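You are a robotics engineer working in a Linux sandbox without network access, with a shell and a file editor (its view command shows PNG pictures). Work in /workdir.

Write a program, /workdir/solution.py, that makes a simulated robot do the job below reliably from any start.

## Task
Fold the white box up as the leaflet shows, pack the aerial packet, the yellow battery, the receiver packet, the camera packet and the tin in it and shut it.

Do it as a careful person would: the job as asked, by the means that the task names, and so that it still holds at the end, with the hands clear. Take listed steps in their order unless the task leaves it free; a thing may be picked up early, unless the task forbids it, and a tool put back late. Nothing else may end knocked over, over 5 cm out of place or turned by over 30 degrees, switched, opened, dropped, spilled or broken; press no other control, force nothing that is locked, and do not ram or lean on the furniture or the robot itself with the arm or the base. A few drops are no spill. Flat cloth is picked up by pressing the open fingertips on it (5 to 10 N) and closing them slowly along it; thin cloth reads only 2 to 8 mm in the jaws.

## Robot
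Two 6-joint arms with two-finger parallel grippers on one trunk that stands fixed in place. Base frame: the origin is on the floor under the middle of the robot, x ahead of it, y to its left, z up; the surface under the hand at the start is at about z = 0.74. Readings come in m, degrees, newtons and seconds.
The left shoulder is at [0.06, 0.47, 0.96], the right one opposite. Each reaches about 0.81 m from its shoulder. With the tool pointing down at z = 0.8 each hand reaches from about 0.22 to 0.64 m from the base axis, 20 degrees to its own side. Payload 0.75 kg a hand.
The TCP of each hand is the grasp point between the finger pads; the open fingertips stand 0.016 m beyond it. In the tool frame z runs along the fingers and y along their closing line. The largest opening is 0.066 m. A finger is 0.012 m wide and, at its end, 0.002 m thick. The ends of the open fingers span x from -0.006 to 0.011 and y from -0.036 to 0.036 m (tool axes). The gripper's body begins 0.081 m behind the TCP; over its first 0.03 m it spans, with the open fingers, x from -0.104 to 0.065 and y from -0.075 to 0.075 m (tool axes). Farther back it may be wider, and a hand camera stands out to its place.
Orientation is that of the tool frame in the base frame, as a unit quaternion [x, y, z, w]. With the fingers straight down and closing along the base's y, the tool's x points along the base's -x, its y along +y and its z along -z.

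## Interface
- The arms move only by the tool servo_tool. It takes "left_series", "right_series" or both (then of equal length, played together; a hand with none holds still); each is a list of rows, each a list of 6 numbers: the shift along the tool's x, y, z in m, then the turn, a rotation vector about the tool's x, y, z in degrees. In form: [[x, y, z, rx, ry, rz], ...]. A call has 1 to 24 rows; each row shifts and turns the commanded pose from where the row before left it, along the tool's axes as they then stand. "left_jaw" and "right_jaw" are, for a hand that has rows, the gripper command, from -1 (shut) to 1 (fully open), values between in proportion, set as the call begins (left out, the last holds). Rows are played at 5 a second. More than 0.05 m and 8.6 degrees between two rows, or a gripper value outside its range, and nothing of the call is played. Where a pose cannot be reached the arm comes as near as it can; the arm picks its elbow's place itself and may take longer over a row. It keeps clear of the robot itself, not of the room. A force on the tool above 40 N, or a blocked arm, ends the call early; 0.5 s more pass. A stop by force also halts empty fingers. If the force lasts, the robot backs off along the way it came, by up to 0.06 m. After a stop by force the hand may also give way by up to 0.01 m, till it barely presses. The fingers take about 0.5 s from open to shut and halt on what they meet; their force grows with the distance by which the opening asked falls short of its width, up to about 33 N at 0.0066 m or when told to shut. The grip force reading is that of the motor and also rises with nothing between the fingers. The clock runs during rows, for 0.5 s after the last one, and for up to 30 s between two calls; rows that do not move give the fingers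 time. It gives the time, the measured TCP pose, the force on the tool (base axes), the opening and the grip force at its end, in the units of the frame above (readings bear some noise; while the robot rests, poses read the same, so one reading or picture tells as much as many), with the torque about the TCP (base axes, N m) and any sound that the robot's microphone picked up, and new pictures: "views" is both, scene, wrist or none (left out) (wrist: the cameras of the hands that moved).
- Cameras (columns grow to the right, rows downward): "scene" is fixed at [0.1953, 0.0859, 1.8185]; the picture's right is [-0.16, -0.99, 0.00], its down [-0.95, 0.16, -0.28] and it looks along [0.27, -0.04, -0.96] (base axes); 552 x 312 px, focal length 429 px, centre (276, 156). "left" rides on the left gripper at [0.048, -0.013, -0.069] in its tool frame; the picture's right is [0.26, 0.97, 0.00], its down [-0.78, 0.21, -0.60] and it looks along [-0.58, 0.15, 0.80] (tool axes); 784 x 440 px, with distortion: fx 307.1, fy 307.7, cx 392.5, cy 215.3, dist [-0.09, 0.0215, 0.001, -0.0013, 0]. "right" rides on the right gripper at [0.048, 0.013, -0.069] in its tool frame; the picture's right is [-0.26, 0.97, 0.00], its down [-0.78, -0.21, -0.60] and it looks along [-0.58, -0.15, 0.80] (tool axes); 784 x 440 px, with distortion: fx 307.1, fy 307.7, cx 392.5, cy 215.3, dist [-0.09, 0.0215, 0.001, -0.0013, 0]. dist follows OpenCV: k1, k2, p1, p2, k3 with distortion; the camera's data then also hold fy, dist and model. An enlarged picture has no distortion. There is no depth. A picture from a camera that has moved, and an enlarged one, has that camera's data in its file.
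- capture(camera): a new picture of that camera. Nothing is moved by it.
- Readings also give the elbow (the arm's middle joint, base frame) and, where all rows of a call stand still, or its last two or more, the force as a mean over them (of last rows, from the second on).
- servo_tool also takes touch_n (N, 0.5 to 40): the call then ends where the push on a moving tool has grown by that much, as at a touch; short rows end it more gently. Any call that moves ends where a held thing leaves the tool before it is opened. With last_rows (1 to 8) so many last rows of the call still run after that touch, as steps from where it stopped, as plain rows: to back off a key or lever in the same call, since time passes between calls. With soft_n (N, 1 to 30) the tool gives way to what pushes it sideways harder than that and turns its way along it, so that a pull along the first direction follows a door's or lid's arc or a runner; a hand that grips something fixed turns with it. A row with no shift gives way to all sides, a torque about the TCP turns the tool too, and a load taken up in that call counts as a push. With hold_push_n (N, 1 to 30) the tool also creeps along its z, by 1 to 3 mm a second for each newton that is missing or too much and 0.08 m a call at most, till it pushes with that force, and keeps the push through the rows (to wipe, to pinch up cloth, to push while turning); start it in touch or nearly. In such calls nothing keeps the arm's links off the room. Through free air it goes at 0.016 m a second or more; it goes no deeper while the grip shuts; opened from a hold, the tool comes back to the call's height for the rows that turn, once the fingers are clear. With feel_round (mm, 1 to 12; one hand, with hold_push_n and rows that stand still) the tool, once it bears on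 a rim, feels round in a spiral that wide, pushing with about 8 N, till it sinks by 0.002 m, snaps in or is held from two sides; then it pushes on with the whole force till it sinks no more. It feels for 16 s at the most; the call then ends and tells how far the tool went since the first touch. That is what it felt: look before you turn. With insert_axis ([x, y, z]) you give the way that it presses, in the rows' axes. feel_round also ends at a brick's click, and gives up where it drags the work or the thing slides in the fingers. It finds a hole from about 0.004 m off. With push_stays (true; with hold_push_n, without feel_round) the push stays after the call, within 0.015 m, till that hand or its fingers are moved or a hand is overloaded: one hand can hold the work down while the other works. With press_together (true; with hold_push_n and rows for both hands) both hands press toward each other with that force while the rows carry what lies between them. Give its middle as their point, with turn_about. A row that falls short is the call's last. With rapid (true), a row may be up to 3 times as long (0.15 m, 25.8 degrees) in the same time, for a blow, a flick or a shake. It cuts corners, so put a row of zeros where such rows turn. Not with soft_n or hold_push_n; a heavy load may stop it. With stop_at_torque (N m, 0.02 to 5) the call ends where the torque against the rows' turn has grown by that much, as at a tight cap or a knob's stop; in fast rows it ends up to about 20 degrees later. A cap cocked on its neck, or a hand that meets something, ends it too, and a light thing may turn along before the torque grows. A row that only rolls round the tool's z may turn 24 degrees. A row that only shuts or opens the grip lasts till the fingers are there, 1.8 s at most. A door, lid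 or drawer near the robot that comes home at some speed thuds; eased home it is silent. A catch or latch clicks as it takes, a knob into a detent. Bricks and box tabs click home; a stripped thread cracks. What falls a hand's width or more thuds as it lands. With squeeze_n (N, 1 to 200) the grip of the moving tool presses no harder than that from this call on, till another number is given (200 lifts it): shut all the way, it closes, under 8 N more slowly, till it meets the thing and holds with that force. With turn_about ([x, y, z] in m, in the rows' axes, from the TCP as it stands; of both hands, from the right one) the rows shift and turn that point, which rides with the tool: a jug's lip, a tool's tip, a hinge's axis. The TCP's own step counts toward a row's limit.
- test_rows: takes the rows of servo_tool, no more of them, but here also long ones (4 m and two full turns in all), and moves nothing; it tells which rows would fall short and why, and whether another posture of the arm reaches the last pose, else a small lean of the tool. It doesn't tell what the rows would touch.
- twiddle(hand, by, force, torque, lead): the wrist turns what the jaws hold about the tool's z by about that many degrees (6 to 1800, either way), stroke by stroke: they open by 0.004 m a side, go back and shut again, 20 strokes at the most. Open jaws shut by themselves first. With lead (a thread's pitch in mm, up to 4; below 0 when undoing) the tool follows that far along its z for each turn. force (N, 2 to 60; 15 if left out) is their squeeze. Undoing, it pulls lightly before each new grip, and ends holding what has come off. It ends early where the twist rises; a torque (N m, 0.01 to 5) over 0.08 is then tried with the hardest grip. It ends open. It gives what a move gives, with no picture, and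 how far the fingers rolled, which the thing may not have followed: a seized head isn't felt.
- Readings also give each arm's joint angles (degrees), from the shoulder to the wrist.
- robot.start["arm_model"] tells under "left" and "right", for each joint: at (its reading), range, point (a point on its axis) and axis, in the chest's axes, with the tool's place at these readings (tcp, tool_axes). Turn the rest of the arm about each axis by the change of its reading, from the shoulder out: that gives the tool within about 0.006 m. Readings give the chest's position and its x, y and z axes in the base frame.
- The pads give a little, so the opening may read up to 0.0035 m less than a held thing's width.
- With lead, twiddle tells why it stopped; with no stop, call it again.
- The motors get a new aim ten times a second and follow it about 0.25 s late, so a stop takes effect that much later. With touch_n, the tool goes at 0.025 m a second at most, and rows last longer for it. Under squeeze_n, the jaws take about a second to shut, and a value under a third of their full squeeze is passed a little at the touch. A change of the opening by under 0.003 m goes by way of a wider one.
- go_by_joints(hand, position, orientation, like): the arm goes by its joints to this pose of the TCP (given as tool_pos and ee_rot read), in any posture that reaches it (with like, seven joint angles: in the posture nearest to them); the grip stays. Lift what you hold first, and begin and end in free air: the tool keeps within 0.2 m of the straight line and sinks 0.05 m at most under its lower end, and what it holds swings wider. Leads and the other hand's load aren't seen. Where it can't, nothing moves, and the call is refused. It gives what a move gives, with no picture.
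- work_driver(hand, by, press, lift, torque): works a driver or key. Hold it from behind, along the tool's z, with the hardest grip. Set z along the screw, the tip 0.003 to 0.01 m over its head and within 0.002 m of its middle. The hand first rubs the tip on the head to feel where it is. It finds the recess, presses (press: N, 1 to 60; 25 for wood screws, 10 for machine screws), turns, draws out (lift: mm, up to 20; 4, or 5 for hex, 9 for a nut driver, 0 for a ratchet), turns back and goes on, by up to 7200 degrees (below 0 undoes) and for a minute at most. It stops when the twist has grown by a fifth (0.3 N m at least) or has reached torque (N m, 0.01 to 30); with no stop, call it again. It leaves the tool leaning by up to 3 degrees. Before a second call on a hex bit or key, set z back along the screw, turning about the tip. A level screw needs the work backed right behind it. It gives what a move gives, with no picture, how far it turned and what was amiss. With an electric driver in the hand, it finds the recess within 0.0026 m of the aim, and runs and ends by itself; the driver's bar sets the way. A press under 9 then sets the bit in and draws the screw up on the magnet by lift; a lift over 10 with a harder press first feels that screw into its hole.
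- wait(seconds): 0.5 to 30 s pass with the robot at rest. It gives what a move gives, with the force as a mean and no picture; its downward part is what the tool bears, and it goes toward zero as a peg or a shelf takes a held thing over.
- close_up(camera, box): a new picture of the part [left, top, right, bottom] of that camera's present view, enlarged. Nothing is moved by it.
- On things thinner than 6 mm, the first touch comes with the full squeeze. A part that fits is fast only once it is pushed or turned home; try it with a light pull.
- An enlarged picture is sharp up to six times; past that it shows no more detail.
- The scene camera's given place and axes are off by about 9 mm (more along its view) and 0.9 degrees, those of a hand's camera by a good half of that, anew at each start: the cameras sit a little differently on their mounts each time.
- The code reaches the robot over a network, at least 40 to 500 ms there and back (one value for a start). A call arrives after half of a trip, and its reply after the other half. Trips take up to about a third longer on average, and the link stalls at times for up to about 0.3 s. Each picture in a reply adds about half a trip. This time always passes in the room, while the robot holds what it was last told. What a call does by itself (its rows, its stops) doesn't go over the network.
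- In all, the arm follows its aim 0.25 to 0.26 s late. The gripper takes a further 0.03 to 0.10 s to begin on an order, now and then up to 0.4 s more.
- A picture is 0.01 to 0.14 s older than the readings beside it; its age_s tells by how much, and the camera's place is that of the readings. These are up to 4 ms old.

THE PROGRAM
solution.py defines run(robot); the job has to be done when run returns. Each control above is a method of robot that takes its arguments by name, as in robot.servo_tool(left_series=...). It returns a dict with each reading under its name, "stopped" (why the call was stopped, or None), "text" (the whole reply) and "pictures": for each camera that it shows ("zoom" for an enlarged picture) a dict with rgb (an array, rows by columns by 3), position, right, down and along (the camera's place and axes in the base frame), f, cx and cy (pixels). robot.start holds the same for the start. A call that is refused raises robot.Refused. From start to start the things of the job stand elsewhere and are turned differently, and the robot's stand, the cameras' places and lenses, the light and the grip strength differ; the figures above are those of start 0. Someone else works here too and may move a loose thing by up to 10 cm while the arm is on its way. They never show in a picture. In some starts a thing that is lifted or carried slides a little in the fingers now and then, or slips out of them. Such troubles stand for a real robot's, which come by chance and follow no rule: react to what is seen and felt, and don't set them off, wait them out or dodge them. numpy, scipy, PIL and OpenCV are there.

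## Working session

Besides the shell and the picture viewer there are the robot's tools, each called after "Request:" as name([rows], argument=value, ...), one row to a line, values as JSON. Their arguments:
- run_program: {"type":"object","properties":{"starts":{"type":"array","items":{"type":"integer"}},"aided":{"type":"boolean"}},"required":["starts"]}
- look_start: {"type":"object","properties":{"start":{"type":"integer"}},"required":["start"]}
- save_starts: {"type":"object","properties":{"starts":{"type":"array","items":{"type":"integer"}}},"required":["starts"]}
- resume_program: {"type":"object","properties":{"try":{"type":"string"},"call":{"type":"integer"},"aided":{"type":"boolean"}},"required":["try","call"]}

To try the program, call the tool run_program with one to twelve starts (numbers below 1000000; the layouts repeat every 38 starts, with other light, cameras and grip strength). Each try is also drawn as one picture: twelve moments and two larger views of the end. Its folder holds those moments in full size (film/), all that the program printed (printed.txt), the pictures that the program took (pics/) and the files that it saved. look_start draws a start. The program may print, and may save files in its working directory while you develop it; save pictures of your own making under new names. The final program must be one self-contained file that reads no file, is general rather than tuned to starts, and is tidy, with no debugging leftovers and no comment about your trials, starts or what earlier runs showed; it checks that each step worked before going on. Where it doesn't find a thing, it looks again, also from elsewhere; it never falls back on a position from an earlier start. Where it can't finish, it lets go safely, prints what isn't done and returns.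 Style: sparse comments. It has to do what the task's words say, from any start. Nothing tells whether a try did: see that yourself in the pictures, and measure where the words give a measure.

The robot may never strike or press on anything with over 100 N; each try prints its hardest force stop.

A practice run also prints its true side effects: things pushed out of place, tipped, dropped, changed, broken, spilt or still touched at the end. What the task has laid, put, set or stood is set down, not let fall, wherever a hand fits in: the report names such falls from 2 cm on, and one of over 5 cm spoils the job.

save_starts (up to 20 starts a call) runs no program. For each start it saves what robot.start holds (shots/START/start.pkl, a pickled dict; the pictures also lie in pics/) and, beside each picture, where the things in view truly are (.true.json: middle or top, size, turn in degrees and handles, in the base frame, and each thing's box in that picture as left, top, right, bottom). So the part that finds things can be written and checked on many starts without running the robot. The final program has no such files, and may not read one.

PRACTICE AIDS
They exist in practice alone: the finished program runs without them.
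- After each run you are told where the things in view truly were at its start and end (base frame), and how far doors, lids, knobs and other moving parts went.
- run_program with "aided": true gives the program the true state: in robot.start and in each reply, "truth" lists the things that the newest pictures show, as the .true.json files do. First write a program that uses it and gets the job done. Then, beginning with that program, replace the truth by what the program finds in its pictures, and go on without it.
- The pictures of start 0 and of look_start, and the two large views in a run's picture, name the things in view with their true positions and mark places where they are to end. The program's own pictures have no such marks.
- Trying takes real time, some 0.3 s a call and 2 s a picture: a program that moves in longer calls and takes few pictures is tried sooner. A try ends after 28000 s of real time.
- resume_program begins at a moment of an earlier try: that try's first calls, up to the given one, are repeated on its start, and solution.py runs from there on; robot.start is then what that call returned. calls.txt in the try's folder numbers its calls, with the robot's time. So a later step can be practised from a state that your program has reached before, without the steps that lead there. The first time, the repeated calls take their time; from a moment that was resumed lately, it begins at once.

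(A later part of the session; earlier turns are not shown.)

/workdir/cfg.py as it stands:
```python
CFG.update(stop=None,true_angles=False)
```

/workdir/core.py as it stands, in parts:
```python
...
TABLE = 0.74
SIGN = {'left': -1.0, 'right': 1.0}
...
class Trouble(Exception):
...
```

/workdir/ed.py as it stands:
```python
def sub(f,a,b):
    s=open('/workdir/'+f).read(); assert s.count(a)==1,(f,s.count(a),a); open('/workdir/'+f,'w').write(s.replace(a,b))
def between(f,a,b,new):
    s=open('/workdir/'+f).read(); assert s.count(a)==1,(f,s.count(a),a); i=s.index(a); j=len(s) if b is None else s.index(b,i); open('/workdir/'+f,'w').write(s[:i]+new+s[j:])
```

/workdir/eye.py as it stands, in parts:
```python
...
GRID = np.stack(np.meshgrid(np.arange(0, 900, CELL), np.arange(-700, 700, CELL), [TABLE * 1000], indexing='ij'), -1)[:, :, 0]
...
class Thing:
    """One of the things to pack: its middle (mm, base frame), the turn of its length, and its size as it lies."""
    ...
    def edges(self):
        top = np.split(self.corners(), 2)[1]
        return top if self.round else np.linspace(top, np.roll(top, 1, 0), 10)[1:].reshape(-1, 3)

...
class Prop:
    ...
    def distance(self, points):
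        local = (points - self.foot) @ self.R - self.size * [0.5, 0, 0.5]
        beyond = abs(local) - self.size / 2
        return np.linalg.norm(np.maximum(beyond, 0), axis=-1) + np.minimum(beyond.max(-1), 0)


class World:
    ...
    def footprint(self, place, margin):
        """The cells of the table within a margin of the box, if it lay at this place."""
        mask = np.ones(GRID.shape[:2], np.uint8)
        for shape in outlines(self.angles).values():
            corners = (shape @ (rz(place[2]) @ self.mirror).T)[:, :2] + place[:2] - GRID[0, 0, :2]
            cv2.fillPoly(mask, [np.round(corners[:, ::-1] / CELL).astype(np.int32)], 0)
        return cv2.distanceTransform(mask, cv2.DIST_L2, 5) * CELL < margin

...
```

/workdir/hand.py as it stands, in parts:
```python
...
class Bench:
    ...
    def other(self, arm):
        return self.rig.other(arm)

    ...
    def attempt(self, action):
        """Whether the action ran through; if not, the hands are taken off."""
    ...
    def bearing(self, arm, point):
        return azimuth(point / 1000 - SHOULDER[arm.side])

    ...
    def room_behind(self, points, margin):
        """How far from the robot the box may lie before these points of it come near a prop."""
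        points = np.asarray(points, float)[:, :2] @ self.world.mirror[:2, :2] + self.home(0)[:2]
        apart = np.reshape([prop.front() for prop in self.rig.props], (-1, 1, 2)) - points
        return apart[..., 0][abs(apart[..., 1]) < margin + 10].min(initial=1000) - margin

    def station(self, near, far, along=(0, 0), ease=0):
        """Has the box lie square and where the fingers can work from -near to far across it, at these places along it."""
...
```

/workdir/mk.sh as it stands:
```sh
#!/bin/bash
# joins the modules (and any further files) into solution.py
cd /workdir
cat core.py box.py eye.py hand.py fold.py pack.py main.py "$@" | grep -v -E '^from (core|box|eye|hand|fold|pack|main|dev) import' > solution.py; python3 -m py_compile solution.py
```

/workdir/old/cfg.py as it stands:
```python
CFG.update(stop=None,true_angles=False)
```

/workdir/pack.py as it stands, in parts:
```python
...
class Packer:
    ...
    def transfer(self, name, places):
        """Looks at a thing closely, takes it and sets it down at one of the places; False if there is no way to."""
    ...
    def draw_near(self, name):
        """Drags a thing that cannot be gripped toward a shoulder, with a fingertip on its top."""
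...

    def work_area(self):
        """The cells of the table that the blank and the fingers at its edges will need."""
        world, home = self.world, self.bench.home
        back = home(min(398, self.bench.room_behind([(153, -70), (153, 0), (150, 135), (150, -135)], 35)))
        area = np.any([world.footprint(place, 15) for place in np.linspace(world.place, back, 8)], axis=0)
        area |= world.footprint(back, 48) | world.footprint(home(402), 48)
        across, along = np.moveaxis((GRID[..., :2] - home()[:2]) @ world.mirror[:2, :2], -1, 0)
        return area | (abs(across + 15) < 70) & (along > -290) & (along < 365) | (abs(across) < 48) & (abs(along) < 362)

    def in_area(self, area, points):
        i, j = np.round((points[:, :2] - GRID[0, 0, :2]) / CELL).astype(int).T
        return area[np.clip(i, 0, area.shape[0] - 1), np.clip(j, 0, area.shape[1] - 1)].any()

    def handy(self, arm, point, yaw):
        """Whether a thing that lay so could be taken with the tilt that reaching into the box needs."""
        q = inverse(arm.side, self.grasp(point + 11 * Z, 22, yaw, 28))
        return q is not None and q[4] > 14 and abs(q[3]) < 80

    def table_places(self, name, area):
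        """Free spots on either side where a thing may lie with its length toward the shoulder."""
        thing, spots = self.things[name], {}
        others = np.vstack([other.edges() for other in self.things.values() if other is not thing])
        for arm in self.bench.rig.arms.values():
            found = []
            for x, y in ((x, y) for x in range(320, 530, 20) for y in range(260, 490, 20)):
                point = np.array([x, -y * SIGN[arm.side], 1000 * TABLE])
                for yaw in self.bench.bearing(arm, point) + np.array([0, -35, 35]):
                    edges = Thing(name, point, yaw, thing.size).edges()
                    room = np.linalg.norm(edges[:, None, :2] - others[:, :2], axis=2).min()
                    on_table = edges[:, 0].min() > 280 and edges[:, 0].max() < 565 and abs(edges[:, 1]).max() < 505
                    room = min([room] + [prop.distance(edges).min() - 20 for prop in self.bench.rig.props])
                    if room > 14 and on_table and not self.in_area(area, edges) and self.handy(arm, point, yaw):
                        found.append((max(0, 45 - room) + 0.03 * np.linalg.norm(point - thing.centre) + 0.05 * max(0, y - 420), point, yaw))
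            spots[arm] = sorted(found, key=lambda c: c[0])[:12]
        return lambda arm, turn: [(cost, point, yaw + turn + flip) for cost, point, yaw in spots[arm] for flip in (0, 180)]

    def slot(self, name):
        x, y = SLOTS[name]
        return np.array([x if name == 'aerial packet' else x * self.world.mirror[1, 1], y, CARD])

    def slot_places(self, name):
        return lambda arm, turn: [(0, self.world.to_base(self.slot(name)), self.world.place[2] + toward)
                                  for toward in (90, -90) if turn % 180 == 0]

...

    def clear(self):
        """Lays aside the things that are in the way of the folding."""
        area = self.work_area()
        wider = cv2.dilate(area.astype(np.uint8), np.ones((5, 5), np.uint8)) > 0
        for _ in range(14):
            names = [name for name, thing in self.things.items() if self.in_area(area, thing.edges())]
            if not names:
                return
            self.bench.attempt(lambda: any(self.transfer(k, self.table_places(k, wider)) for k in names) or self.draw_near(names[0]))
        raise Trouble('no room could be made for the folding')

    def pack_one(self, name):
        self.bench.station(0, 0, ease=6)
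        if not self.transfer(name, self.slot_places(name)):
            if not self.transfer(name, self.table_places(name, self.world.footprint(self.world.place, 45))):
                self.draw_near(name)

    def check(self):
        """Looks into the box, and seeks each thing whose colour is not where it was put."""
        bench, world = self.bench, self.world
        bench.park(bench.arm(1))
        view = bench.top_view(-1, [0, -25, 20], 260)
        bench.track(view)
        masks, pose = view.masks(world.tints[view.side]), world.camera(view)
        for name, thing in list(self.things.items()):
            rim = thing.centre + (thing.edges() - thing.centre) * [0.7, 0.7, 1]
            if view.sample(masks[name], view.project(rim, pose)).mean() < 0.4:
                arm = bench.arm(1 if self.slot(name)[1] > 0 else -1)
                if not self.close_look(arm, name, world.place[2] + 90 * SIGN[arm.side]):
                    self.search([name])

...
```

```bash
cd /workdir && cp pack.py old/pack_c11a.py && python3 - <<'E'
from ed import *
between('pack.py','    def work_area(self):','    def in_area(', '''    def work_areas(self):
        """The cells of the table that the blank and the fingers will need; and with them those that a hand's body may brush."""
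        world, home = self.world, self.bench.home
        back = home(min(398, self.bench.room_behind([(153, -70), (153, 0), (150, 135), (150, -135)], 35)))
        area = np.any([world.footprint(place, 15) for place in np.linspace(world.place, back, 8)], axis=0)
        area |= world.footprint(back, 48) | world.footprint(home(402), 48)
        across, along = np.moveaxis((GRID[..., :2] - home()[:2]) @ world.mirror[:2, :2], -1, 0)
        area |= (abs(across + 15) < 70) & (along > -290) & (along < 365)
        return area, area | (abs(across) < 48) & (abs(along) < 362)

''')
sub('pack.py','def table_places(self, name, area):','def table_places(self, name, area, shunned=None):')
sub('pack.py','''                        found.append((max(0, 45 - room) + 0.03 * np.linalg.norm(point - thing.centre) + 0.05 * max(0, y - 420), point, yaw))
''','''                        cost = max(0, 45 - room) + 0.03 * np.linalg.norm(point - thing.centre) + 0.05 * max(0, y - 420)
                        found.append((cost + 30 * (shunned is not None and self.in_area(shunned, edges)), point, yaw))
''')
between('pack.py','    def clear(self):','    def pack_one(', '''    def clear(self):
        """Lays aside the things that are in the way of the folding."""
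        def within(area):
            return [name for name, thing in self.things.items() if self.in_area(area, thing.edges())]

        needed, wanted = self.work_areas()
        barred, shunned = (cv2.dilate(area.astype(np.uint8), np.ones((5, 5), np.uint8)) > 0 for area in (needed, wanted))
        for _ in range(14):
            names = within(needed)
            if names:
                self.bench.attempt(lambda: any(self.transfer(k, self.table_places(k, barred, shunned)) for k in names)
                                   or self.draw_near(names[0]))
        for name in within(wanted):
            self.bench.attempt(lambda: self.transfer(name, self.table_places(name, shunned)))
        if within(needed):
            raise Trouble('no room could be made for the folding')

''')
E
cat ed.py; grep -n "work_area" *.py | grep -v solution; (OMP_NUM_THREADS=1 python3 mock.py 24 2>&1 | tail -8) & (OMP_NUM_THREADS=1 python3 mock.py 30 2>&1 | tail -8); wait
```

```text
def sub(f,a,b):
    s=open('/workdir/'+f).read(); assert s.count(a)==1,(f,s.count(a),a); open('/workdir/'+f,'w').write(s.replace(a,b))
def between(f,a,b,new):
    s=open('/workdir/'+f).read(); assert s.count(a)==1,(f,s.count(a),a); i=s.index(a); j=len(s) if b is None else s.index(b,i); open('/workdir/'+f,'w').write(s[:i]+new+s[j:])
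pack.py:188:    def work_areas(self):
pack.py:249:        needed, wanted = self.work_areas()
24 calls 721 time 1072 pictures 56 cpu 9 ['no truth for tin', 'no truth for tin'] transfers 8
30 calls 723 time 1076 pictures 58 cpu 12 [] transfers 8
```

```bash
cd /workdir && python3 - <<'E'
from ed import *
between('pack.py','    def table_places(','    def slot(self', '''    def table_places(self, name, barred, shunned):
        """Free spots on either side where a thing may lie with its length toward the shoulder."""
        thing, spots = self.things[name], {}
        others = np.vstack([other.edges() for other in self.things.values() if other is not thing])
        for arm in self.bench.rig.arms.values():
            found = []
            for x, y in itertools.product(range(320, 530, 20), range(260, 490, 20)):
                point = np.array([x, -y * SIGN[arm.side], 1000 * TABLE])
                for yaw in self.bench.bearing(arm, point) + np.array([0, -35, 35]):
                    edges = Thing(name, point, yaw, thing.size).edges()
                    room = np.linalg.norm(edges[:, None, :2] - others[:, :2], axis=2).min()
                    room = min([room] + [prop.distance(edges).min() - 20 for prop in self.bench.rig.props])
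                    on_table = edges[:, 0].min() > 280 and edges[:, 0].max() < 565 and abs(edges[:, 1]).max() < 505
                    if room > 14 and on_table and not self.in_area(barred, edges):
                        cost = max(0, 45 - room) + 0.03 * np.linalg.norm(point - thing.centre) + 0.05 * max(0, y - 420)
                        cost += 30 * self.in_area(shunned, edges) + 90 * (not self.handy(arm, point, yaw))
                        found.append((cost, point, yaw))
            spots[arm] = sorted(found, key=lambda c: c[0])[:16]
        return lambda arm, turn: [(cost, point, yaw + turn + flip) for cost, point, yaw in spots[arm] for flip in (0, 180)]

''')
between('pack.py','    def clear(self):','    def check(', '''    def clear(self):
        """Lays aside the things that are in the way of the folding."""
        needed, wanted = self.work_areas()
        barred, shunned = (cv2.dilate(area.astype(np.uint8), np.ones((5, 5), np.uint8)) > 0 for area in (needed, wanted))
        untried = set(self.things)
        for _ in range(18):
            names = [name for name, thing in self.things.items() if self.in_area(needed, thing.edges())]
            close = [name for name, thing in self.things.items() if name in untried and self.in_area(wanted, thing.edges())]
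            if names:
                self.bench.attempt(lambda: any(self.transfer(name, self.table_places(name, barred, shunned)) for name in names)
                                   or self.draw_near(names[0]))
            elif close:
                untried.remove(close[0])
                self.bench.attempt(lambda: self.transfer(close[0], self.table_places(close[0], shunned, shunned)))
            else:
                return
        raise Trouble('no room could be made for the folding')

    def pack_one(self, name):
        self.bench.station(0, 0, ease=6)
        if not self.transfer(name, self.slot_places(name)):
            barred = self.world.footprint(self.world.place, 45)
            if not self.transfer(name, self.table_places(name, barred, barred)):
                self.draw_near(name)

''')
E
(OMP_NUM_THREADS=1 python3 mock.py $(seq 0 18) > /tmp/m1.txt 2>&1 &  OMP_NUM_THREADS=1 python3 mock.py $(seq 19 37) > /tmp/m2.txt 2>&1; wait); cat /tmp/m1.txt /tmp/m2.txt
```

```text
  1: call 188 right ['platform 6'] ['fold_side:142', 'fold:113', 'meet:52']
  1: call 190 right ['platform 5'] ['fold_side:142', 'fold:113', 'meet:58']
  8: call 596 left ['parcel 12'] ['transfer:143', 'lower:112', 'reach:103']
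  8: call 599 left ['parcel 6'] ['pack_one:265', 'transfer:143', 'lower:117']
  8: call 602 left ['parcel 6'] ['attempt:138', 'pack_one:265', 'transfer:143']
  8: call 603 left ['parcel 6'] ['pack_one:265', 'transfer:147', 'reach:103']
  12: call 538 left ['parcel 7'] ['attempt:138', 'pack_one:265', 'transfer:141']
  12: call 539 left ['parcel 6'] ['attempt:138', 'pack_one:265', 'transfer:142']
  12: call 540 left ['parcel 6'] ['transfer:143', 'lower:112', 'reach:103']
  12: call 543 left ['parcel 6'] ['pack_one:265', 'transfer:143', 'lower:117']
  12: call 546 left ['parcel 7'] ['attempt:138', 'pack_one:265', 'transfer:143']
  12: call 547 left ['parcel 7'] ['pack_one:265', 'transfer:147', 'reach:103']
  12: call 548 left ['parcel 12'] ['pack_one:265', 'transfer:147', 'carry:98']
0 calls 712 time 1061 pictures 55 cpu 10 [] transfers 7
1 calls 785 time 1168 pictures 60 cpu 11 [] transfers 8
2 calls 690 time 1026 pictures 55 cpu 9 ['no truth for yellow battery', 'no truth for yellow battery'] transfers 6
3 calls 661 time 988 pictures 52 cpu 10 [] transfers 5
4 calls 724 time 1080 pictures 57 cpu 10 [] transfers 7
5 calls 747 time 1106 pictures 59 cpu 12 [] transfers 9
6 calls 689 time 1030 pictures 53 cpu 9 [] transfers 6
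7 calls 744 time 1105 pictures 58 cpu 11 [] transfers 9
8 calls 745 time 1113 pictures 58 cpu 13 [] transfers 7
9 calls 656 time 986 pictures 51 cpu 10 [] transfers 5
10 calls 717 time 1069 pictures 55 cpu 11 [] transfers 7
11 calls 723 time 1077 pictures 57 cpu 11 [] transfers 7
12 calls 743 time 1101 pictures 58 cpu 12 [] transfers 8
13 calls 721 time 1070 pictures 57 cpu 11 [] transfers 7
14 calls 686 time 1026 pictures 53 cpu 9 [] transfers 6
15 calls 758 time 1122 pictures 61 cpu 12 [] transfers 9
16 calls 688 time 1028 pictures 54 cpu 9 [] transfers 6
17 calls 772 time 1143 pictures 60 cpu 12 [] transfers 9
18 calls 742 time 1098 pictures 58 cpu 12 [] transfers 8
  26: call 561 left ['parcel 10'] ['fold_wing:307', 'fold:106', 'hover:44']
  26: call 564 left ['parcel 11'] ['fold_wing:307', 'fold:113', 'meet:49']
  26: call 565 left ['parcel 11'] ['fold_wing:307', 'fold:113', 'meet:52']
  26: call 568 left ['parcel 11'] ['fold_wing:307', 'fold:113', 'meet:58']
  26: call 576 left ['parcel 7'] ['fold_wing:307', 'fold:117', 'leave:80']
  28: call 483 left ['parcel 12'] ['attempt:138', 'pack_one:265', 'transfer:141']
  32: call 187 right ['platform 5'] ['fold_side:142', 'fold:113', 'meet:52']
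  32: call 188 right ['platform 5'] ['fold_side:142', 'fold:113', 'meet:58']
  32: call 458 left ['parcel 7'] ['fold_wing:307', 'fold:106', 'hover:44']
  32: call 461 left ['parcel 7'] ['fold_wing:307', 'fold:113', 'meet:49']
  32: call 462 left ['parcel 7'] ['fold_wing:307', 'fold:113', 'meet:52']
  32: call 465 left ['parcel 7'] ['fold_wing:307', 'fold:113', 'meet:58']
  32: call 473 left ['parcel 3'] ['fold_wing:307', 'fold:117', 'leave:80']
19 calls 743 time 1099 pictures 58 cpu 12 [] transfers 8
20 calls 757 time 1126 pictures 59 cpu 13 [] transfers 8
21 calls 659 time 994 pictures 51 cpu 10 [] transfers 5
22 calls 737 time 1095 pictures 57 cpu 11 [] transfers 8
23 calls 689 time 1028 pictures 54 cpu 10 [] transfers 6
24 calls 747 time 1106 pictures 58 cpu 12 ['no truth for tin', 'no truth for tin'] transfers 8
25 calls 716 time 1064 pictures 56 cpu 10 [] transfers 7
26 calls 893 time 1327 pictures 70 cpu 15 [] transfers 9
27 calls 746 time 1107 pictures 59 cpu 12 [] transfers 8
28 calls 689 time 1029 pictures 53 cpu 10 [] transfers 6
29 calls 776 time 1152 pictures 61 cpu 11 ['no truth for receiver packet'] transfers 8
30 calls 748 time 1106 pictures 60 cpu 11 [] transfers 8
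31 calls 771 time 1139 pictures 60 cpu 11 [] transfers 10
32 calls 789 time 1181 pictures 61 cpu 14 [] transfers 7
33 calls 757 time 1125 pictures 59 cpu 13 [] transfers 9
34 calls 721 time 1077 pictures 56 cpu 12 [] transfers 7
35 calls 746 time 1103 pictures 58 cpu 11 [] transfers 8
36 calls 714 time 1063 pictures 56 cpu 11 [] transfers 7
37 calls 743 time 1103 pictures 58 cpu 12 [] transfers 8
```

```bash
cd /workdir && echo "CFG.update(stop=None,true_angles=False,n=688)" > cfg.py && ./mk.sh dev.py && sed -n '/^ 688 /,/^ 720 /p' runs/066_start51/log.txt | cut -c1-200
```

```text
 688 CK pack_one t=959
 691 shot l pack_one/transfer/close_look true front=90 rim=80 inner=99 flap=52 NS=89 NFE=90 FS=89 FFE=90 FW=93
 691   things cam [474 482]89 e[3 0]1
 693     l [83 550 82] w66 F[-4 0 1] raw4 front=90 rim=80 inner=99 flap=52 NS=89 NFE=90 NBE=86 FS=89 FFE=90
 698   lower None miss [-2 1 1] F [-0 -0 2] w66 at [474 484 763]
 703 !! stopped in row 4 (left hand): the held thing left the tool; the commanded pose is now the measured o
 703   lower stopped in row 4 (left hand): the held thing left the tool; the commanded pose is now the measured one miss [0 4 38] F [2 -2 -1] w0 at [342 -35 766]
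 705     l [-54 35 116] w43 F[1 -0 -3] raw3 front=90 rim=80 inner=99 NS=89 NFE=90 NBE=86 FS=89 FFE=90 FBE=86
 707     l [-42 68 106] w66 F[-4 6 0] raw9 front=90 rim=80 inner=99 NS=89 NFE=90 NBE=86 NW=91 FS=89 FBE=86
 709 shot l pack_one/transfer/close_look true front=90 rim=80 inner=99 NS=89 NFE=90 NBE=86 FS=89 FBE=86
 709   accept 0.48 80 place [398.8 -68.2   1. ] err [ 2.8  0.8 -0. ] 
 709   things aer [398 -66]94 e[3 0]0 | rec [344 -101]92 e[3 -3]0 | cam [343 -33]92 e[4 -1]1 | tin [377 -401]1 e[1 -2]-39
 713 shot r pack_one/transfer/locate true front=90 rim=80 inner=99 flap=52 NS=89 NFE=90 FS=89 FFE=90 FBE=86
 713   accept 0.62 44 place [397.9 -68.9   0.2] err [ 1.9  0.1 -0.8] 
 713 locate [397.9 -68.9   0.2]
 713 transfer camera packet True [-56 36 14]
 714 CK pack_one t=996
 717 shot r pack_one/transfer/close_look true front=90 rim=80 inner=99 flap=52 NFE=90 NW=91 FW=93
 717   things tin [377 -397]-1 e[1 2]-41
 719     r [-23 -328 82] w66 F[-0 -0 2] raw2 front=90 rim=80 inner=99 flap=52 NFE=90 NW=91 FFE=90 FW=93
 724   lower None miss [-1 -0 1] F [0 -0 1] w66 at [378 -396 763]
 732   lower None miss [0 -1 0] F [1 2 1] w41 at [454 -25 766]
 734     r [56 44 95] w50 F[0 -0 -2] raw2 front=90 rim=80 inner=99 NS=89 NBE=86 FS=89 FFE=90 FBE=86
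 736     r [66 9 116] w66 F[-7 -6 0] raw10 front=90 rim=80 inner=99 NFE=90 NBE=86 FS=89 FFE=90 FBE=86
 738 shot r pack_one/transfer/close_look true front=90 rim=80 inner=99 NFE=90 NBE=86 FS=89 FFE=90 FBE=86
 738   accept 0.72 98 place [401.5 -69.1   1.1] err [ 1.5 -0.1  0.1] 
 738   things tin [457 -28]-7 e[1 3]62
 738 transfer tin True [57 40 14]
 741 shot r attempt/check/top_view true front=90 rim=80 inner=99 flap=52 NS=89 NFE=90 FS=89 FFE=90 FBE=86
 741   accept 0.64 147 place [400.8 -66.6   1. ] err [0.8 2.4 0. ] 
 744 shot r attempt/check/close_look true front=90 rim=80 inner=99 flap=52 NS=89 NFE=90 NBE=86 FS=89 FFE=90
 744   accept 0.60 143 place [399.7 -66.9   0.9] err [-0.3  2.1 -0.1] 
 744   things aer [399 -64]94 e[0 2]-1 | cam [344 -25]96 e[0 8]4
 747 shot r attempt/check/close_look true front=90 rim=80 inner=99 flap=52 NS=89 NFE=90 NBE=86 FS=89 FFE=90
 747   accept 0.52 142 place [399.5 -67.2   0.7] err [-0.5  1.8 -0.3] 
 747   things aer [400 -65]94 e[1 1]-1 | rec [348 -94]96 e[2 5]3 | cam [346 -24]99 e[2 9]7
 747 == shut the lid t=1038
 748 CK stage t=1039
 749 CK ensure t=1040
 751     r [27 -15 118] w0 F[-5 -3 0] raw5 front=90 rim=80 inner=99 NS=89 NFE=90 NBE=86 FS=89 FFE=90 FBE=86
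 752     r [29 -16 14] w0 F[1 1 1] raw2 front=90 rim=80 inner=99 NS=89 NFE=90 FS=89 FFE=90 FBE=86
 753     r [26 -16 4] w0 F[-6 -7 19] raw21 front=90 rim=80 inner=99 NS=89 NFE=90 FS=89 FFE=90 FBE=86
 754     r [26 -16 4] w0 F[-4 -7 23] raw23 front=90 rim=80 inner=99 NS=89 NFE=90 FS=89 FFE=90 FBE=86
 754 hold r [26 -16 4] down 16 [-4 -7 23]
 756     l [-2 289 65] w66 F[-1 0 2] raw2 | r [26 -16 4] w0 F[-3 -6 22] raw24 front=90 rim=80 inner=99 flap=52 NFE=90 FS=89 FFE=90 FBE=86
 758 shot l attempt/lift/look true front=90 rim=80 inner=99 flap=52 NFE=90 FS=89 FFE=90 FBE=86
 758   accept 0.86 48 place [399.6 -67.4   0.9] err [-0.4  1.6 -0.1] 
 759     l [2 257 9] w66 F[-3 3 1] raw6 | r [26 -16 4] w0 F[-4 -5 22] raw23 front=90 rim=80 inner=99 flap=70 NW=91 FS=89 FFE=90 FW=93
 760     l [1 255 8] w66 F[1 1 2] raw2 | r [26 -16 4] w0 F[-4 -5 23] raw24 front=90 rim=80 inner=99 flap=73 NW=91 FS=89 FFE=90 FW=93
 761     l [-0 255 6] w66 F[-0 2 3] raw3 | r [26 -16 4] w0 F[-5 -6 22] raw24 front=90 rim=80 inner=99 flap=72 NW=91 FS=89 FFE=90 FW=93
 762     l [0 255 5] w66 F[-0 1 2] raw2 | r [26 -16 4] w0 F[-3 -6 23] raw25 front=90 rim=80 inner=99 flap=72 NW=91 FS=89 FFE=90 FW=93
 763     l [-1 255 4] w66 F[-1 2 6] raw7 | r [27 -15 5] w0 F[-4 -4 21] raw22 front=90 rim=80 inner=99 flap=71 NW=91 FS=89 FFE=90 FW=93
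 764     l [1 251 5] w66 F[-6 17 9] raw20 | r [26 -16 4] w0 F[-5 -11 20] raw25 front=90 rim=80 inner=99 flap=81 NW=91 FS=89 FFE=90 FW=93
 765     l [0 251 5] w66 F[-2 15 -2] raw16 | r [26 -16 4] w0 F[-5 -10 24] raw27 front=90 rim=80 inner=99 flap=82 NW=91 FS=89 FFE=90 FW=93
 766     l [1 251 14] w66 F[2 11 -3] raw11 | r [27 -16 4] w0 F[-4 -10 24] raw27 front=90 rim=80 inner=99 lid=3 flap=79 NW=91 FS=89 FFE=90 FW=93
 767     l [0 249 24] w66 F[1 9 -2] raw10 | r [27 -16 4] w0 F[-4 -8 24] raw26 front=90 rim=80 inner=99 lid=5 flap=76 NW=91 FS=89 FFE=90 FW=93
 768     l [1 248 35] w66 F[0 11 -2] raw11 | r [27 -16 4] w0 F[-6 -10 24] raw27 front=90 rim=80 inner=99 lid=8 flap=74 NW=91 FS=89 FFE=90 FW=93
 769     l [0 246 45] w66 F[-1 12 -2] raw13 | r [26 -16 4] w0 F[-5 -10 25] raw27 front=90 rim=80 inner=99 lid=10 flap=70 NW=91 FS=89 FFE=90 FW=93
 770     l [1 243 56] w66 F[0 11 -0] raw11 | r [26 -16 4] w0 F[-4 -8 26] raw27 front=90 rim=80 inner=99 lid=12 flap=67 NW=91 FS=89 FFE=90 FW=93
 771     l [1 240 66] w66 F[-2 13 1] raw13 | r [26 -16 4] w0 F[-4 -9 25] raw26 front=90 rim=80 inner=99 lid=16 flap=64 NFE=90 FS=89 FFE=90 FW=93
 772     l [1 234 78] w66 F[-0 10 -0] raw10 | r [27 -16 4] w0 F[-4 -7 26] raw27 front=90 rim=80 inner=99 lid=21 flap=59 NFE=90 FS=89 FFE=90 FW=93
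 773     l [-1 223 87] w66 F[1 5 -2] raw5 | r [27 -15 4] w0 F[-3 -6 25] raw26 front=90 rim=80 inner=99 lid=27 flap=55 NW=91 FS=89 FFE=90 FW=93
 773 pry lid (10, 30) True turned 33 push 4 give -1 front=90 rim=80 inner=99 lid=27 flap=55 NW=91 FS=89 FFE=90 FW=93
 774     l [-1 142 146] w66 F[1 1 -2] raw3 | r [27 -15 5] w0 F[-4 -10 25] raw27 front=90 rim=80 inner=99 lid=57 flap=52 NFE=90 FS=89 FFE=90 FBE=86
 775     l [-0 271 165] w66 F[1 -1 -3] raw3 | r [26 -15 4] w0 F[-2 -4 25] raw25 front=90 rim=80 inner=99 flap=52 NS=89 NFE=90 FS=89 FFE=90 FBE=86
 776     l [-3 301 43] w0 F[-3 -1 0] raw3 | r [27 -15 4] w0 F[-1 -2 25] raw24 front=90 rim=80 inner=99 lid=22 flap=52 NFE=90 FS=89 FFE=90 FBE=86
 778     l [5 131 2] w0 F[-8 17 6] raw20 | r [27 -15 4] w0 F[-1 -3 24] raw23 front=90 rim=80 inner=99 back=4 lid=80 NBE=86 FS=89 FFE=90 FBE=86
 779     l [7 127 12] w0 F[-4 20 4] raw21 | r [29 -17 4] w0 F[-2 -9 28] raw30 front=90 rim=80 inner=99 back=17 lid=62 NBE=86 FS=89 FFE=90 FBE=86
 780     l [9 112 34] w0 F[-3 14 8] raw17 | r [30 -19 4] w0 F[-3 -9 27] raw29 front=90 rim=80 inner=99 back=47 lid=38 NBE=86 FS=89 FFE=90 FBE=86
 781     l [9 98 44] w0 F[-0 7 5] raw9 | r [29 -19 4] w0 F[-3 -11 24] raw27 front=90 rim=80 inner=99 back=67 lid=38 NBE=88 FS=89 FFE=90 FBE=88
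 782     l [2 148 16] w0 F[4 -2 -4] raw6 | r [30 -19 4] w0 F[-2 -6 22] raw23 front=90 rim=80 inner=99 back=27 lid=37 NFE=90 NBE=87 FS=89 FFE=90
 783     r [26 -12 102] w0 F[-0 1 -3] raw3 front=90 rim=80 inner=99 back=26 lid=37 NBE=87 FS=89 FFE=90 FBE=87
 785     r [-2 -51 126] w66 F[3 3 -1] raw5 front=90 rim=80 inner=99 back=26 lid=37 NBE=87 NW=91 FBE=87 FW=93
 787 shot r attempt/measure_open/locate true front=90 rim=80 inner=99 back=26 lid=37 NBE=87 NW=91 FBE=87 FW=93
 787   accept 0.59 41 place [404.8 -70.    0.5] err [ 0.8  1.  -0.5] 
 787 locate [404.8 -70.    0.5]
 790 shot r survey/<genexpr>/top_view true rim=80 back=27 lid=37 flap=52 NS=89 NBE=87 NW=91 FBE=87 FW=93
 790   accept 0.53 102 place [404.3 -69.    0.8] err [ 0.3  2.  -0.2] back=27(27) lid=36(37) flap=51(52)
 790 survey back=27(27) lid=36(37) flap=51(52) 
 791 CK ensure t=1108
 793     r [-1 -127 105] w0 F[3 1 -2] raw5 front=90 rim=80 inner=99 back=27 lid=37 NBE=87 NW=91 FBE=87 FW=93
 794     r [1 -84 45] w0 F[-4 -1 3] raw5 front=90 rim=80 inner=99 back=27 lid=37 NFE=90 NBE=87 FFE=90 FBE=87
 795     l [-0 174 57] w66 F[-0 -0 1] raw2 front=90 rim=80 inner=99 back=27 lid=36 NFE=90 NW=91 FFE=90 FW=93
 796     l [1 126 53] w66 F[-4 4 5] raw7 | r [0 -82 43] w0 F[-3 -2 1] raw4 front=90 rim=80 inner=99 back=42 lid=55 NFE=90 NBE=87 FFE=90 FBE=86
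 797     l [0 110 56] w66 F[-3 3 4] raw6 | r [1 -82 42] w0 F[3 0 -4] raw5 front=90 rim=80 inner=98 back=50 lid=58 NFE=90 NBE=87 FFE=90 FBE=86
 798     l [-2 98 61] w66 F[-2 3 2] raw5 | r [1 -83 42] w0 F[4 1 -2] raw5 front=90 rim=80 inner=98 back=56 lid=58 NFE=90 NBE=87 FFE=90 FBE=87
 799     l [-1 88 63] w66 F[-2 7 1] raw8 | r [1 -83 43] w0 F[3 -3 0] raw4 front=90 rim=80 inner=99 back=73 lid=43 NFE=91 NBE=88 FFE=91 FBE=88
 800     l [-0 78 65] w66 F[-5 12 3] raw14 | r [0 -83 42] w0 F[3 -6 1] raw6 front=90 rim=80 inner=99 back=90 lid=43 NFE=91 NBE=90 FFE=91 FBE=90
 801     l [2 65 61] w66 F[-1 7 -3] raw8 | r [1 -84 43] w0 F[3 -5 1] raw6 front=90 rim=80 inner=98 back=90 lid=43 NFE=91 NBE=90 FFE=91 FBE=90
 802     l [0 57 54] w66 F[-4 11 2] raw12 | r [0 -84 42] w0 F[3 -6 1] raw7 front=90 rim=80 inner=98 back=90 lid=67 flap=52 NFE=91 FFE=91 FBE=90
 803     l [-2 62 55] w66 F[2 -4 -0] raw6 | r [-0 -84 43] w0 F[2 0 -2] raw3 front=90 rim=80 inner=98 back=89 lid=67 flap=52 NFE=90 FFE=90 FBE=90
 804     r [-1 -80 110] w36 F[-4 -2 2] raw5 front=90 rim=81 inner=98 back=88 lid=69 flap=52 NBE=89 FBE=89 FW=93
 805     l [0 61 54] w66 F[-4 4 2] raw7 | r [-0 -92 74] w36 F[1 -0 2] raw3 front=90 rim=81 inner=98 back=90 lid=69 flap=52 NFE=90 NBE=90 FBE=90
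 806     l [0 60 55] w66 F[-2 7 2] raw8 | r [0 -86 66] w36 F[-3 -4 3] raw7 front=90 rim=81 inner=98 back=89 lid=69 flap=72 NFE=90 NBE=90 FBE=90
 807     l [-0 59 54] w66 F[-3 8 1] raw9 | r [-1 -78 61] w36 F[-2 -4 3] raw6 front=90 rim=81 inner=98 back=88 lid=70 flap=93 NFE=90 NBE=90 FFE=90
 808     l [-1 58 54] w66 F[-3 10 2] raw11 | r [-1 -75 60] w36 F[-4 -10 5] raw11 front=90 rim=81 inner=98 back=89 lid=70 flap=100 NFE=91 NBE=90 FFE=91
 809     l [1 58 53] w66 F[-4 14 1] raw16 | r [1 -72 57] w36 F[-4 -15 7] raw16 front=90 rim=81 inner=98 back=90 lid=69 flap=105 NFE=91 NBE=90 FFE=91
 810     l [3 58 53] w66 F[-5 15 4] raw18 | r [1 -72 48] w35 F[-3 -13 6] raw14 front=90 rim=81 inner=98 back=90 lid=72 flap=108 NFE=91 NBE=90 FFE=91
 811     l [4 57 51] w66 F[-4 16 2] raw18 | r [1 -72 40] w35 F[-2 -12 4] raw13 front=90 rim=81 inner=98 back=90 lid=76 flap=110 NFE=91 NBE=91 FFE=91
 812     l [3 58 51] w66 F[-3 5 5] raw9 | r [0 -80 39] w36 F[3 2 -4] raw5 front=89 rim=81 inner=98 back=88 lid=80 flap=94 NFE=90 NBE=89 FFE=90
 813     r [-1 -99 107] w36 F[-1 -1 -1] raw2 front=89 rim=81 inner=98 back=88 lid=80 flap=94 NBE=89 NW=91 FBE=89
 814     r [-3 -61 45] w0 F[1 -0 6] raw6 front=90 rim=81 inner=98 back=89 lid=93 flap=87 NFE=90 NBE=92 FFE=90
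 815     l [1 71 121] w66 F[1 -1 -2] raw3 front=90 rim=81 inner=98 back=89 lid=94 flap=86 NFE=90 NW=91 FFE=90
 816     r [-0 -55 121] w0 F[0 0 -3] raw3 front=90 rim=81 inner=98 back=88 lid=95 flap=85 NFE=90 NBE=90 FFE=90
 819     r [10 -43 198] w66 F[-3 -4 -0] raw5 front=90 rim=81 inner=98 lid=95 flap=85 NFE=90 FS=90 FFE=90 FW=93
 821 shot r survey/<genexpr>/top_view true front=90 rim=81 inner=98 lid=95 flap=85 NFE=90 NW=91 FS=90 FFE=90 FW=93
 821   accept 0.57 81 place [402.9 -64.5  -0.1] err [-4.1  2.5 -0.1] back=89 lid=89(95) flap=88(85)
 821 survey back=89 lid=89(95) flap=88(85) <<<
 822 CK end t=1161
 822 DONE t=1161
```

Request:
resume_program(try="066_start51", call=688, aided=true)

```text
start 51: the program ran to its end; ended at 1198 s after 161 calls; force stops 0; side effects: ship camera was dropped, not set down; camera packet was let fall 5 cm into its place; picture: runs/067_start51/film.png
truly, at the start (base frame, m): white box middle [0.358, 0.034, 0.741], turned 1.0 degrees; aerial packet middle [0.31, 0.456, 0.751], turned -83.0 degrees; white box inside top [0.358, 0.036, 0.743], turned 1.0 degrees; yellow battery middle [0.54, -0.193, 0.75], turned -65.0 degrees; receiver packet middle [0.563, 0.361, 0.75], turned 23.0 degrees; camera packet middle [0.471, 0.482, 0.751], turned -92.0 degrees; tin middle [0.388, -0.363, 0.751], turned 84.0 degrees; white box lid flap middle [0.351, 0.336, 0.741], turned to 0.0 degrees (shut 90.0, open 0.0); white box lid middle [0.353, 0.24, 0.741], turned to 0.0 degrees (shut 90.0, open 0.0); white box left lid wing middle [0.237, 0.241, 0.741], turned to 0.0 degrees (shut 90.0, open 0.0); white box right lid wing middle [0.468, 0.246, 0.741], turned to 0.0 degrees (shut 90.0, open 0.0); white box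 back wall middle [0.355, 0.14, 0.741], turned to -0.0 degrees (shut 90.0, open 0.0); white box left front ear middle [0.235, -0.076, 0.741], turned to -0.0 degrees (shut 90.0, open 0.0); white box left back ear middle [0.23, 0.136, 0.741], turned to 0.0 degrees (shut 90.0, open 0.0); white box front wall middle [0.36, -0.072, 0.741], turned to -0.0 degrees (shut 90.0, open 0.0); white box wall top middle [0.361, -0.099, 0.741], turned to -0.0 degrees (shut 90.0, open 0.0)
truly, at the end (base frame, m): white box middle [0.405, -0.071, 0.741], turned 1.0 degrees; white box inside top [0.405, -0.069, 0.743], turned 1.0 degrees; tin middle [0.458, -0.026, 0.754], turned 117.0 degrees; white box wall top middle [0.406, -0.149, 0.79], turned to 81.0 degrees (shut 90.0, open 0.0); white box front wall middle [0.406, -0.152, 0.766], turned to 89.5 degrees (shut 90.0, open 0.0); white box inner wall middle [0.406, -0.145, 0.767], turned to 98.1 degrees (shut 90.0, open 0.0); white box lid flap middle [0.406, -0.141, 0.763], turned to 84.8 degrees (shut 90.0, open 0.0); white box lid middle [0.405, -0.064, 0.786], turned to 94.9 degrees (shut 90.0, open 0.0); white box left side middle [0.303, -0.072, 0.766], turned to 89.6 degrees (shut 90.0, open 0.0); white box left lid wing middle [0.308, -0.067, 0.768], turned to 90.6 degrees (shut 90.0, open 0.0); white box right lid wing middle [0.501, -0.065, 0.768], turned to 92.6 degrees (shut 90.0, open 0.0); white box right side middle [0.506, -0.069, 0.766], turned to 89.6 degrees (shut 90.0, open 0.0); white box back wall middle [0.404, 0.012, 0.766], turned to 87.6 degrees (shut 90.0, open 0.0); white box right back ear middle [0.478, 0.009, 0.766], turned to 89.8 degrees (shut 90.0, open 0.0); leaflet middle [0.7, 0.003, 0.873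], turned -87.0 degrees
truly, parts that move: white box lid flap turns from 90 (shut) to 0 (open) degrees: 0 at the start, -0.1 to 110.1 on the way, 84.8 at the end; white box lid turns from 90 (shut) to 0 (open) degrees: 0 at the start, -0.3 to 94.9 on the way, 94.9 at the end; white box left lid wing turns from 90 (shut) to 0 (open) degrees: 0 at the start, 0 to 155.6 on the way, 90.6 at the end; white box right lid wing turns from 90 (shut) to 0 (open) degrees: 0 at the start, 0 to 159 on the way, 92.6 at the end; white box back wall turns from 90 (shut) to 0 (open) degrees: -0 at the start, -0.1 to 90.6 on the way, 87.6 at the end; white box left front ear turns from 90 (shut) to 0 (open) degrees: -0 at the start, -23 to 161.5 on the way, 89.6 at the end; white box left back ear turns from 90 (shut) to 0 (open) degrees: 0 at the start, -23 to 162.9 on the way, 89.8 at the end; white box front wall turns from 90 (shut) to 0 (open) degrees: -0 at the start, -0 to 90.8 on the way, 89.5 at the end
checkpoint /workdir/ck/3347e56d7c31.pkl 0.0002449489742783078 958.9
 848 DONE t=1196
```

```bash
cd /workdir && sed -n '1,60p' runs/067_start51/log.txt | cut -c1-170; grep -l "lower stopped.*left the tool" runs/*/log.txt; grep -n "transfer" runs/0{57,58,62,63,66}*/log.txt | grep -c True
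```

```text
 688 == pack the things t=959
 689 CK stage t=960
 691 CK pack_one t=963
 694 shot l pack_one/transfer/close_look true front=90 rim=80 inner=99 flap=52 NS=89 NFE=90 FS=89 FFE=90
 694   things cam [474 483]89 e[3 1]1
 696     l [83 551 82] w66 F[-5 0 2] raw5 front=90 rim=80 inner=99 flap=52 NS=89 NFE=90 FS=89 FFE=90
 702   lower None miss [0 1 -0] F [-4 0 2] w66 at [474 484 763]
 706 !! stopped in row 8 (left hand): the held thing left the tool; the commanded pose is now the measured o
 708     l [-50 38 108] w43 F[2 -1 -2] raw3 front=90 rim=80 inner=99 NS=89 NFE=90 NBE=86 FS=89 FBE=86
 710     l [-39 70 108] w66 F[-2 5 1] raw6 front=90 rim=80 inner=99 NS=89 NFE=90 NBE=86 FS=89 FBE=86
 712 shot l pack_one/transfer/close_look true front=90 rim=80 inner=99 NS=89 NFE=90 NBE=86 FS=89 FBE=86
 712   accept 0.49 80 place [398.2 -69.1   0.8] err [ 2.2 -0.1 -0.2] 
 712   things aer [397 -66]94 e[2 0]-0 | rec [344 -99]92 e[3 -1]0 | cam [353 -24]95 e[3 -1]1 | tin [376 -401]10 e[0 -2]-30
 716 shot r pack_one/transfer/locate true front=90 rim=80 inner=99 flap=52 NS=89 NFE=90 FS=89 FFE=90 FBE=86
 716   accept 0.61 44 place [397.6 -68.5   0.4] err [ 1.6  0.5 -0.6] 
 716 locate [397.6 -68.5   0.4]
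 716 transfer camera packet True [-45 46 14]
 717 CK pack_one t=999
 720 shot r pack_one/transfer/close_look true front=90 rim=80 inner=99 NS=89 NFE=90 NBE=86 FS=89 FBE=86
 720   accept 0.79 138 place [395.8 -67.6   0.6] err [-0.2  1.4 -0.4] 
 720   things cam [351 -21]94 e[1 2]0
 722     r [-44 47 83] w48 F[-2 -4 1] raw4 front=90 rim=80 inner=99 NS=89 NFE=90 NBE=86 FS=89 FBE=86
 727   lower None miss [-2 1 1] F [-1 -2 2] w48 at [350 -18 766]
 736   lower None miss [0 1 1] F [-4 -6 2] w35 at [339 -29 766]
 738     r [-56 35 91] w43 F[-0 -0 -2] raw2 front=90 rim=80 inner=99 NS=89 NFE=90 NBE=86 FS=89 FBE=86
 740     r [-48 1 111] w66 F[1 4 -3] raw5 front=90 rim=80 inner=99 NS=89 NFE=90 NBE=86 FFE=90 FBE=86
 742 shot r pack_one/transfer/close_look true front=90 rim=80 inner=99 NS=89 NFE=90 NBE=86 FFE=90 FBE=86
 742   accept 0.69 128 place [395.  -67.6   0.6] err [-1.   1.4 -0.4] 
 742   things aer [395 -64]94 e[-0 2]-0 | cam [340 -32]91 e[1 3]-0
 742 transfer camera packet True [-55 36 14]
 743 CK pack_one t=1034
 746 shot r pack_one/transfer/close_look true front=90 rim=80 inner=99 flap=52 NFE=90 NW=91 FFE=90 FW=93
 746   things tin [376 -398]94 e[0 1]54
 748     r [-21 -330 81] w66 F[-0 -0 3] raw3 front=90 rim=80 inner=99 flap=52 NFE=90 NW=91 FFE=90 FW=93
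 754   lower None miss [-0 0 0] F [-1 0 3] w66 at [378 -397 763]
 762   lower None miss [-0 -0 1] F [-0 0 1] w42 at [451 -23 766]
 764     r [58 43 93] w50 F[-0 0 -3] raw3 front=90 rim=80 inner=99 NS=89 NBE=86 FS=89 FFE=90 FBE=86
 766     r [65 9 116] w66 F[-6 -5 -1] raw9 front=90 rim=80 inner=99 NFE=90 NBE=86 FS=89 FFE=90 FBE=86
 768 shot r pack_one/transfer/close_look true front=90 rim=80 inner=99 NFE=90 NBE=86 FS=89 FFE=90 FBE=86
 768   accept 0.73 98 place [397.9 -67.8   1.1] err [0.9 1.2 0.1] 
 768   things tin [452 -25]69 e[1 3]-48
 768 transfer tin True [55 41 14]
 771 shot r attempt/check/top_view true front=90 rim=80 inner=99 flap=52 NS=89 NFE=90 FS=89 FFE=90 FBE=86
 771   accept 0.64 144 place [396.7 -66.5   1. ] err [-0.3  2.5 -0. ] 
 774 shot r attempt/check/close_look true front=90 rim=80 inner=99 flap=52 NS=89 NFE=90 NBE=86 FS=89 FFE=90
 774   accept 0.59 139 place [395.7 -67.    0.7] err [-1.3  2.  -0.3] 
 774   things aer [396 -64]94 e[-0 2]0 | cam [340 -27]92 e[0 8]1 | rec [344 -95]92 e[1 4]0
 774 == shut the lid t=1073
 775 CK stage t=1075
 776 CK ensure t=1076
 778     r [29 -4 119] w0 F[-4 -2 -1] raw5 front=90 rim=80 inner=99 NS=89 NFE=90 NBE=86 FS=89 FFE=90 FBE=86
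 779     r [27 -7 10] w0 F[-0 1 2] raw3 front=90 rim=80 inner=99 NS=89 NFE=90 FS=89 FFE=90 FBE=86
 780     r [27 -7 4] w0 F[-3 -2 16] raw16 front=90 rim=80 inner=99 NS=89 NFE=90 FS=89 FFE=90 FBE=86
 781     r [27 -7 4] w0 F[-3 -2 23] raw23 front=90 rim=80 inner=99 NS=89 NFE=90 FS=89 FFE=90 FBE=86
 781 hold r [27 -7 4] down 18 [-3 -2 23]
 783     l [-1 290 66] w66 F[0 0 2] raw2 | r [27 -7 4] w0 F[-2 -1 21] raw22 front=90 rim=80 inner=99 flap=52 NFE=90 FS=89 FFE=90 FBE=86
 785 shot l attempt/lift/look true front=90 rim=80 inner=99 flap=52 NFE=90 FS=89 FFE=90 FBE=86
 785   accept 0.87 48 place [395.7 -68.    0.8] err [-1.3  1.  -0.2] 
 786     l [1 256 8] w66 F[-3 4 1] raw6 | r [27 -6 4] w0 F[-2 -0 21] raw21 front=90 rim=80 inner=99 flap=71 FS=89 FFE=90 FBE=86 FW=93
 787     l [1 254 9] w66 F[3 -0 -1] raw5 | r [27 -6 4] w0 F[0 0 25] raw24 front=90 rim=80 inner=99 flap=73 FS=89 FFE=90 FBE=86 FW=93
runs/058_start26/log.txt
runs/066_start51/log.txt
416
```

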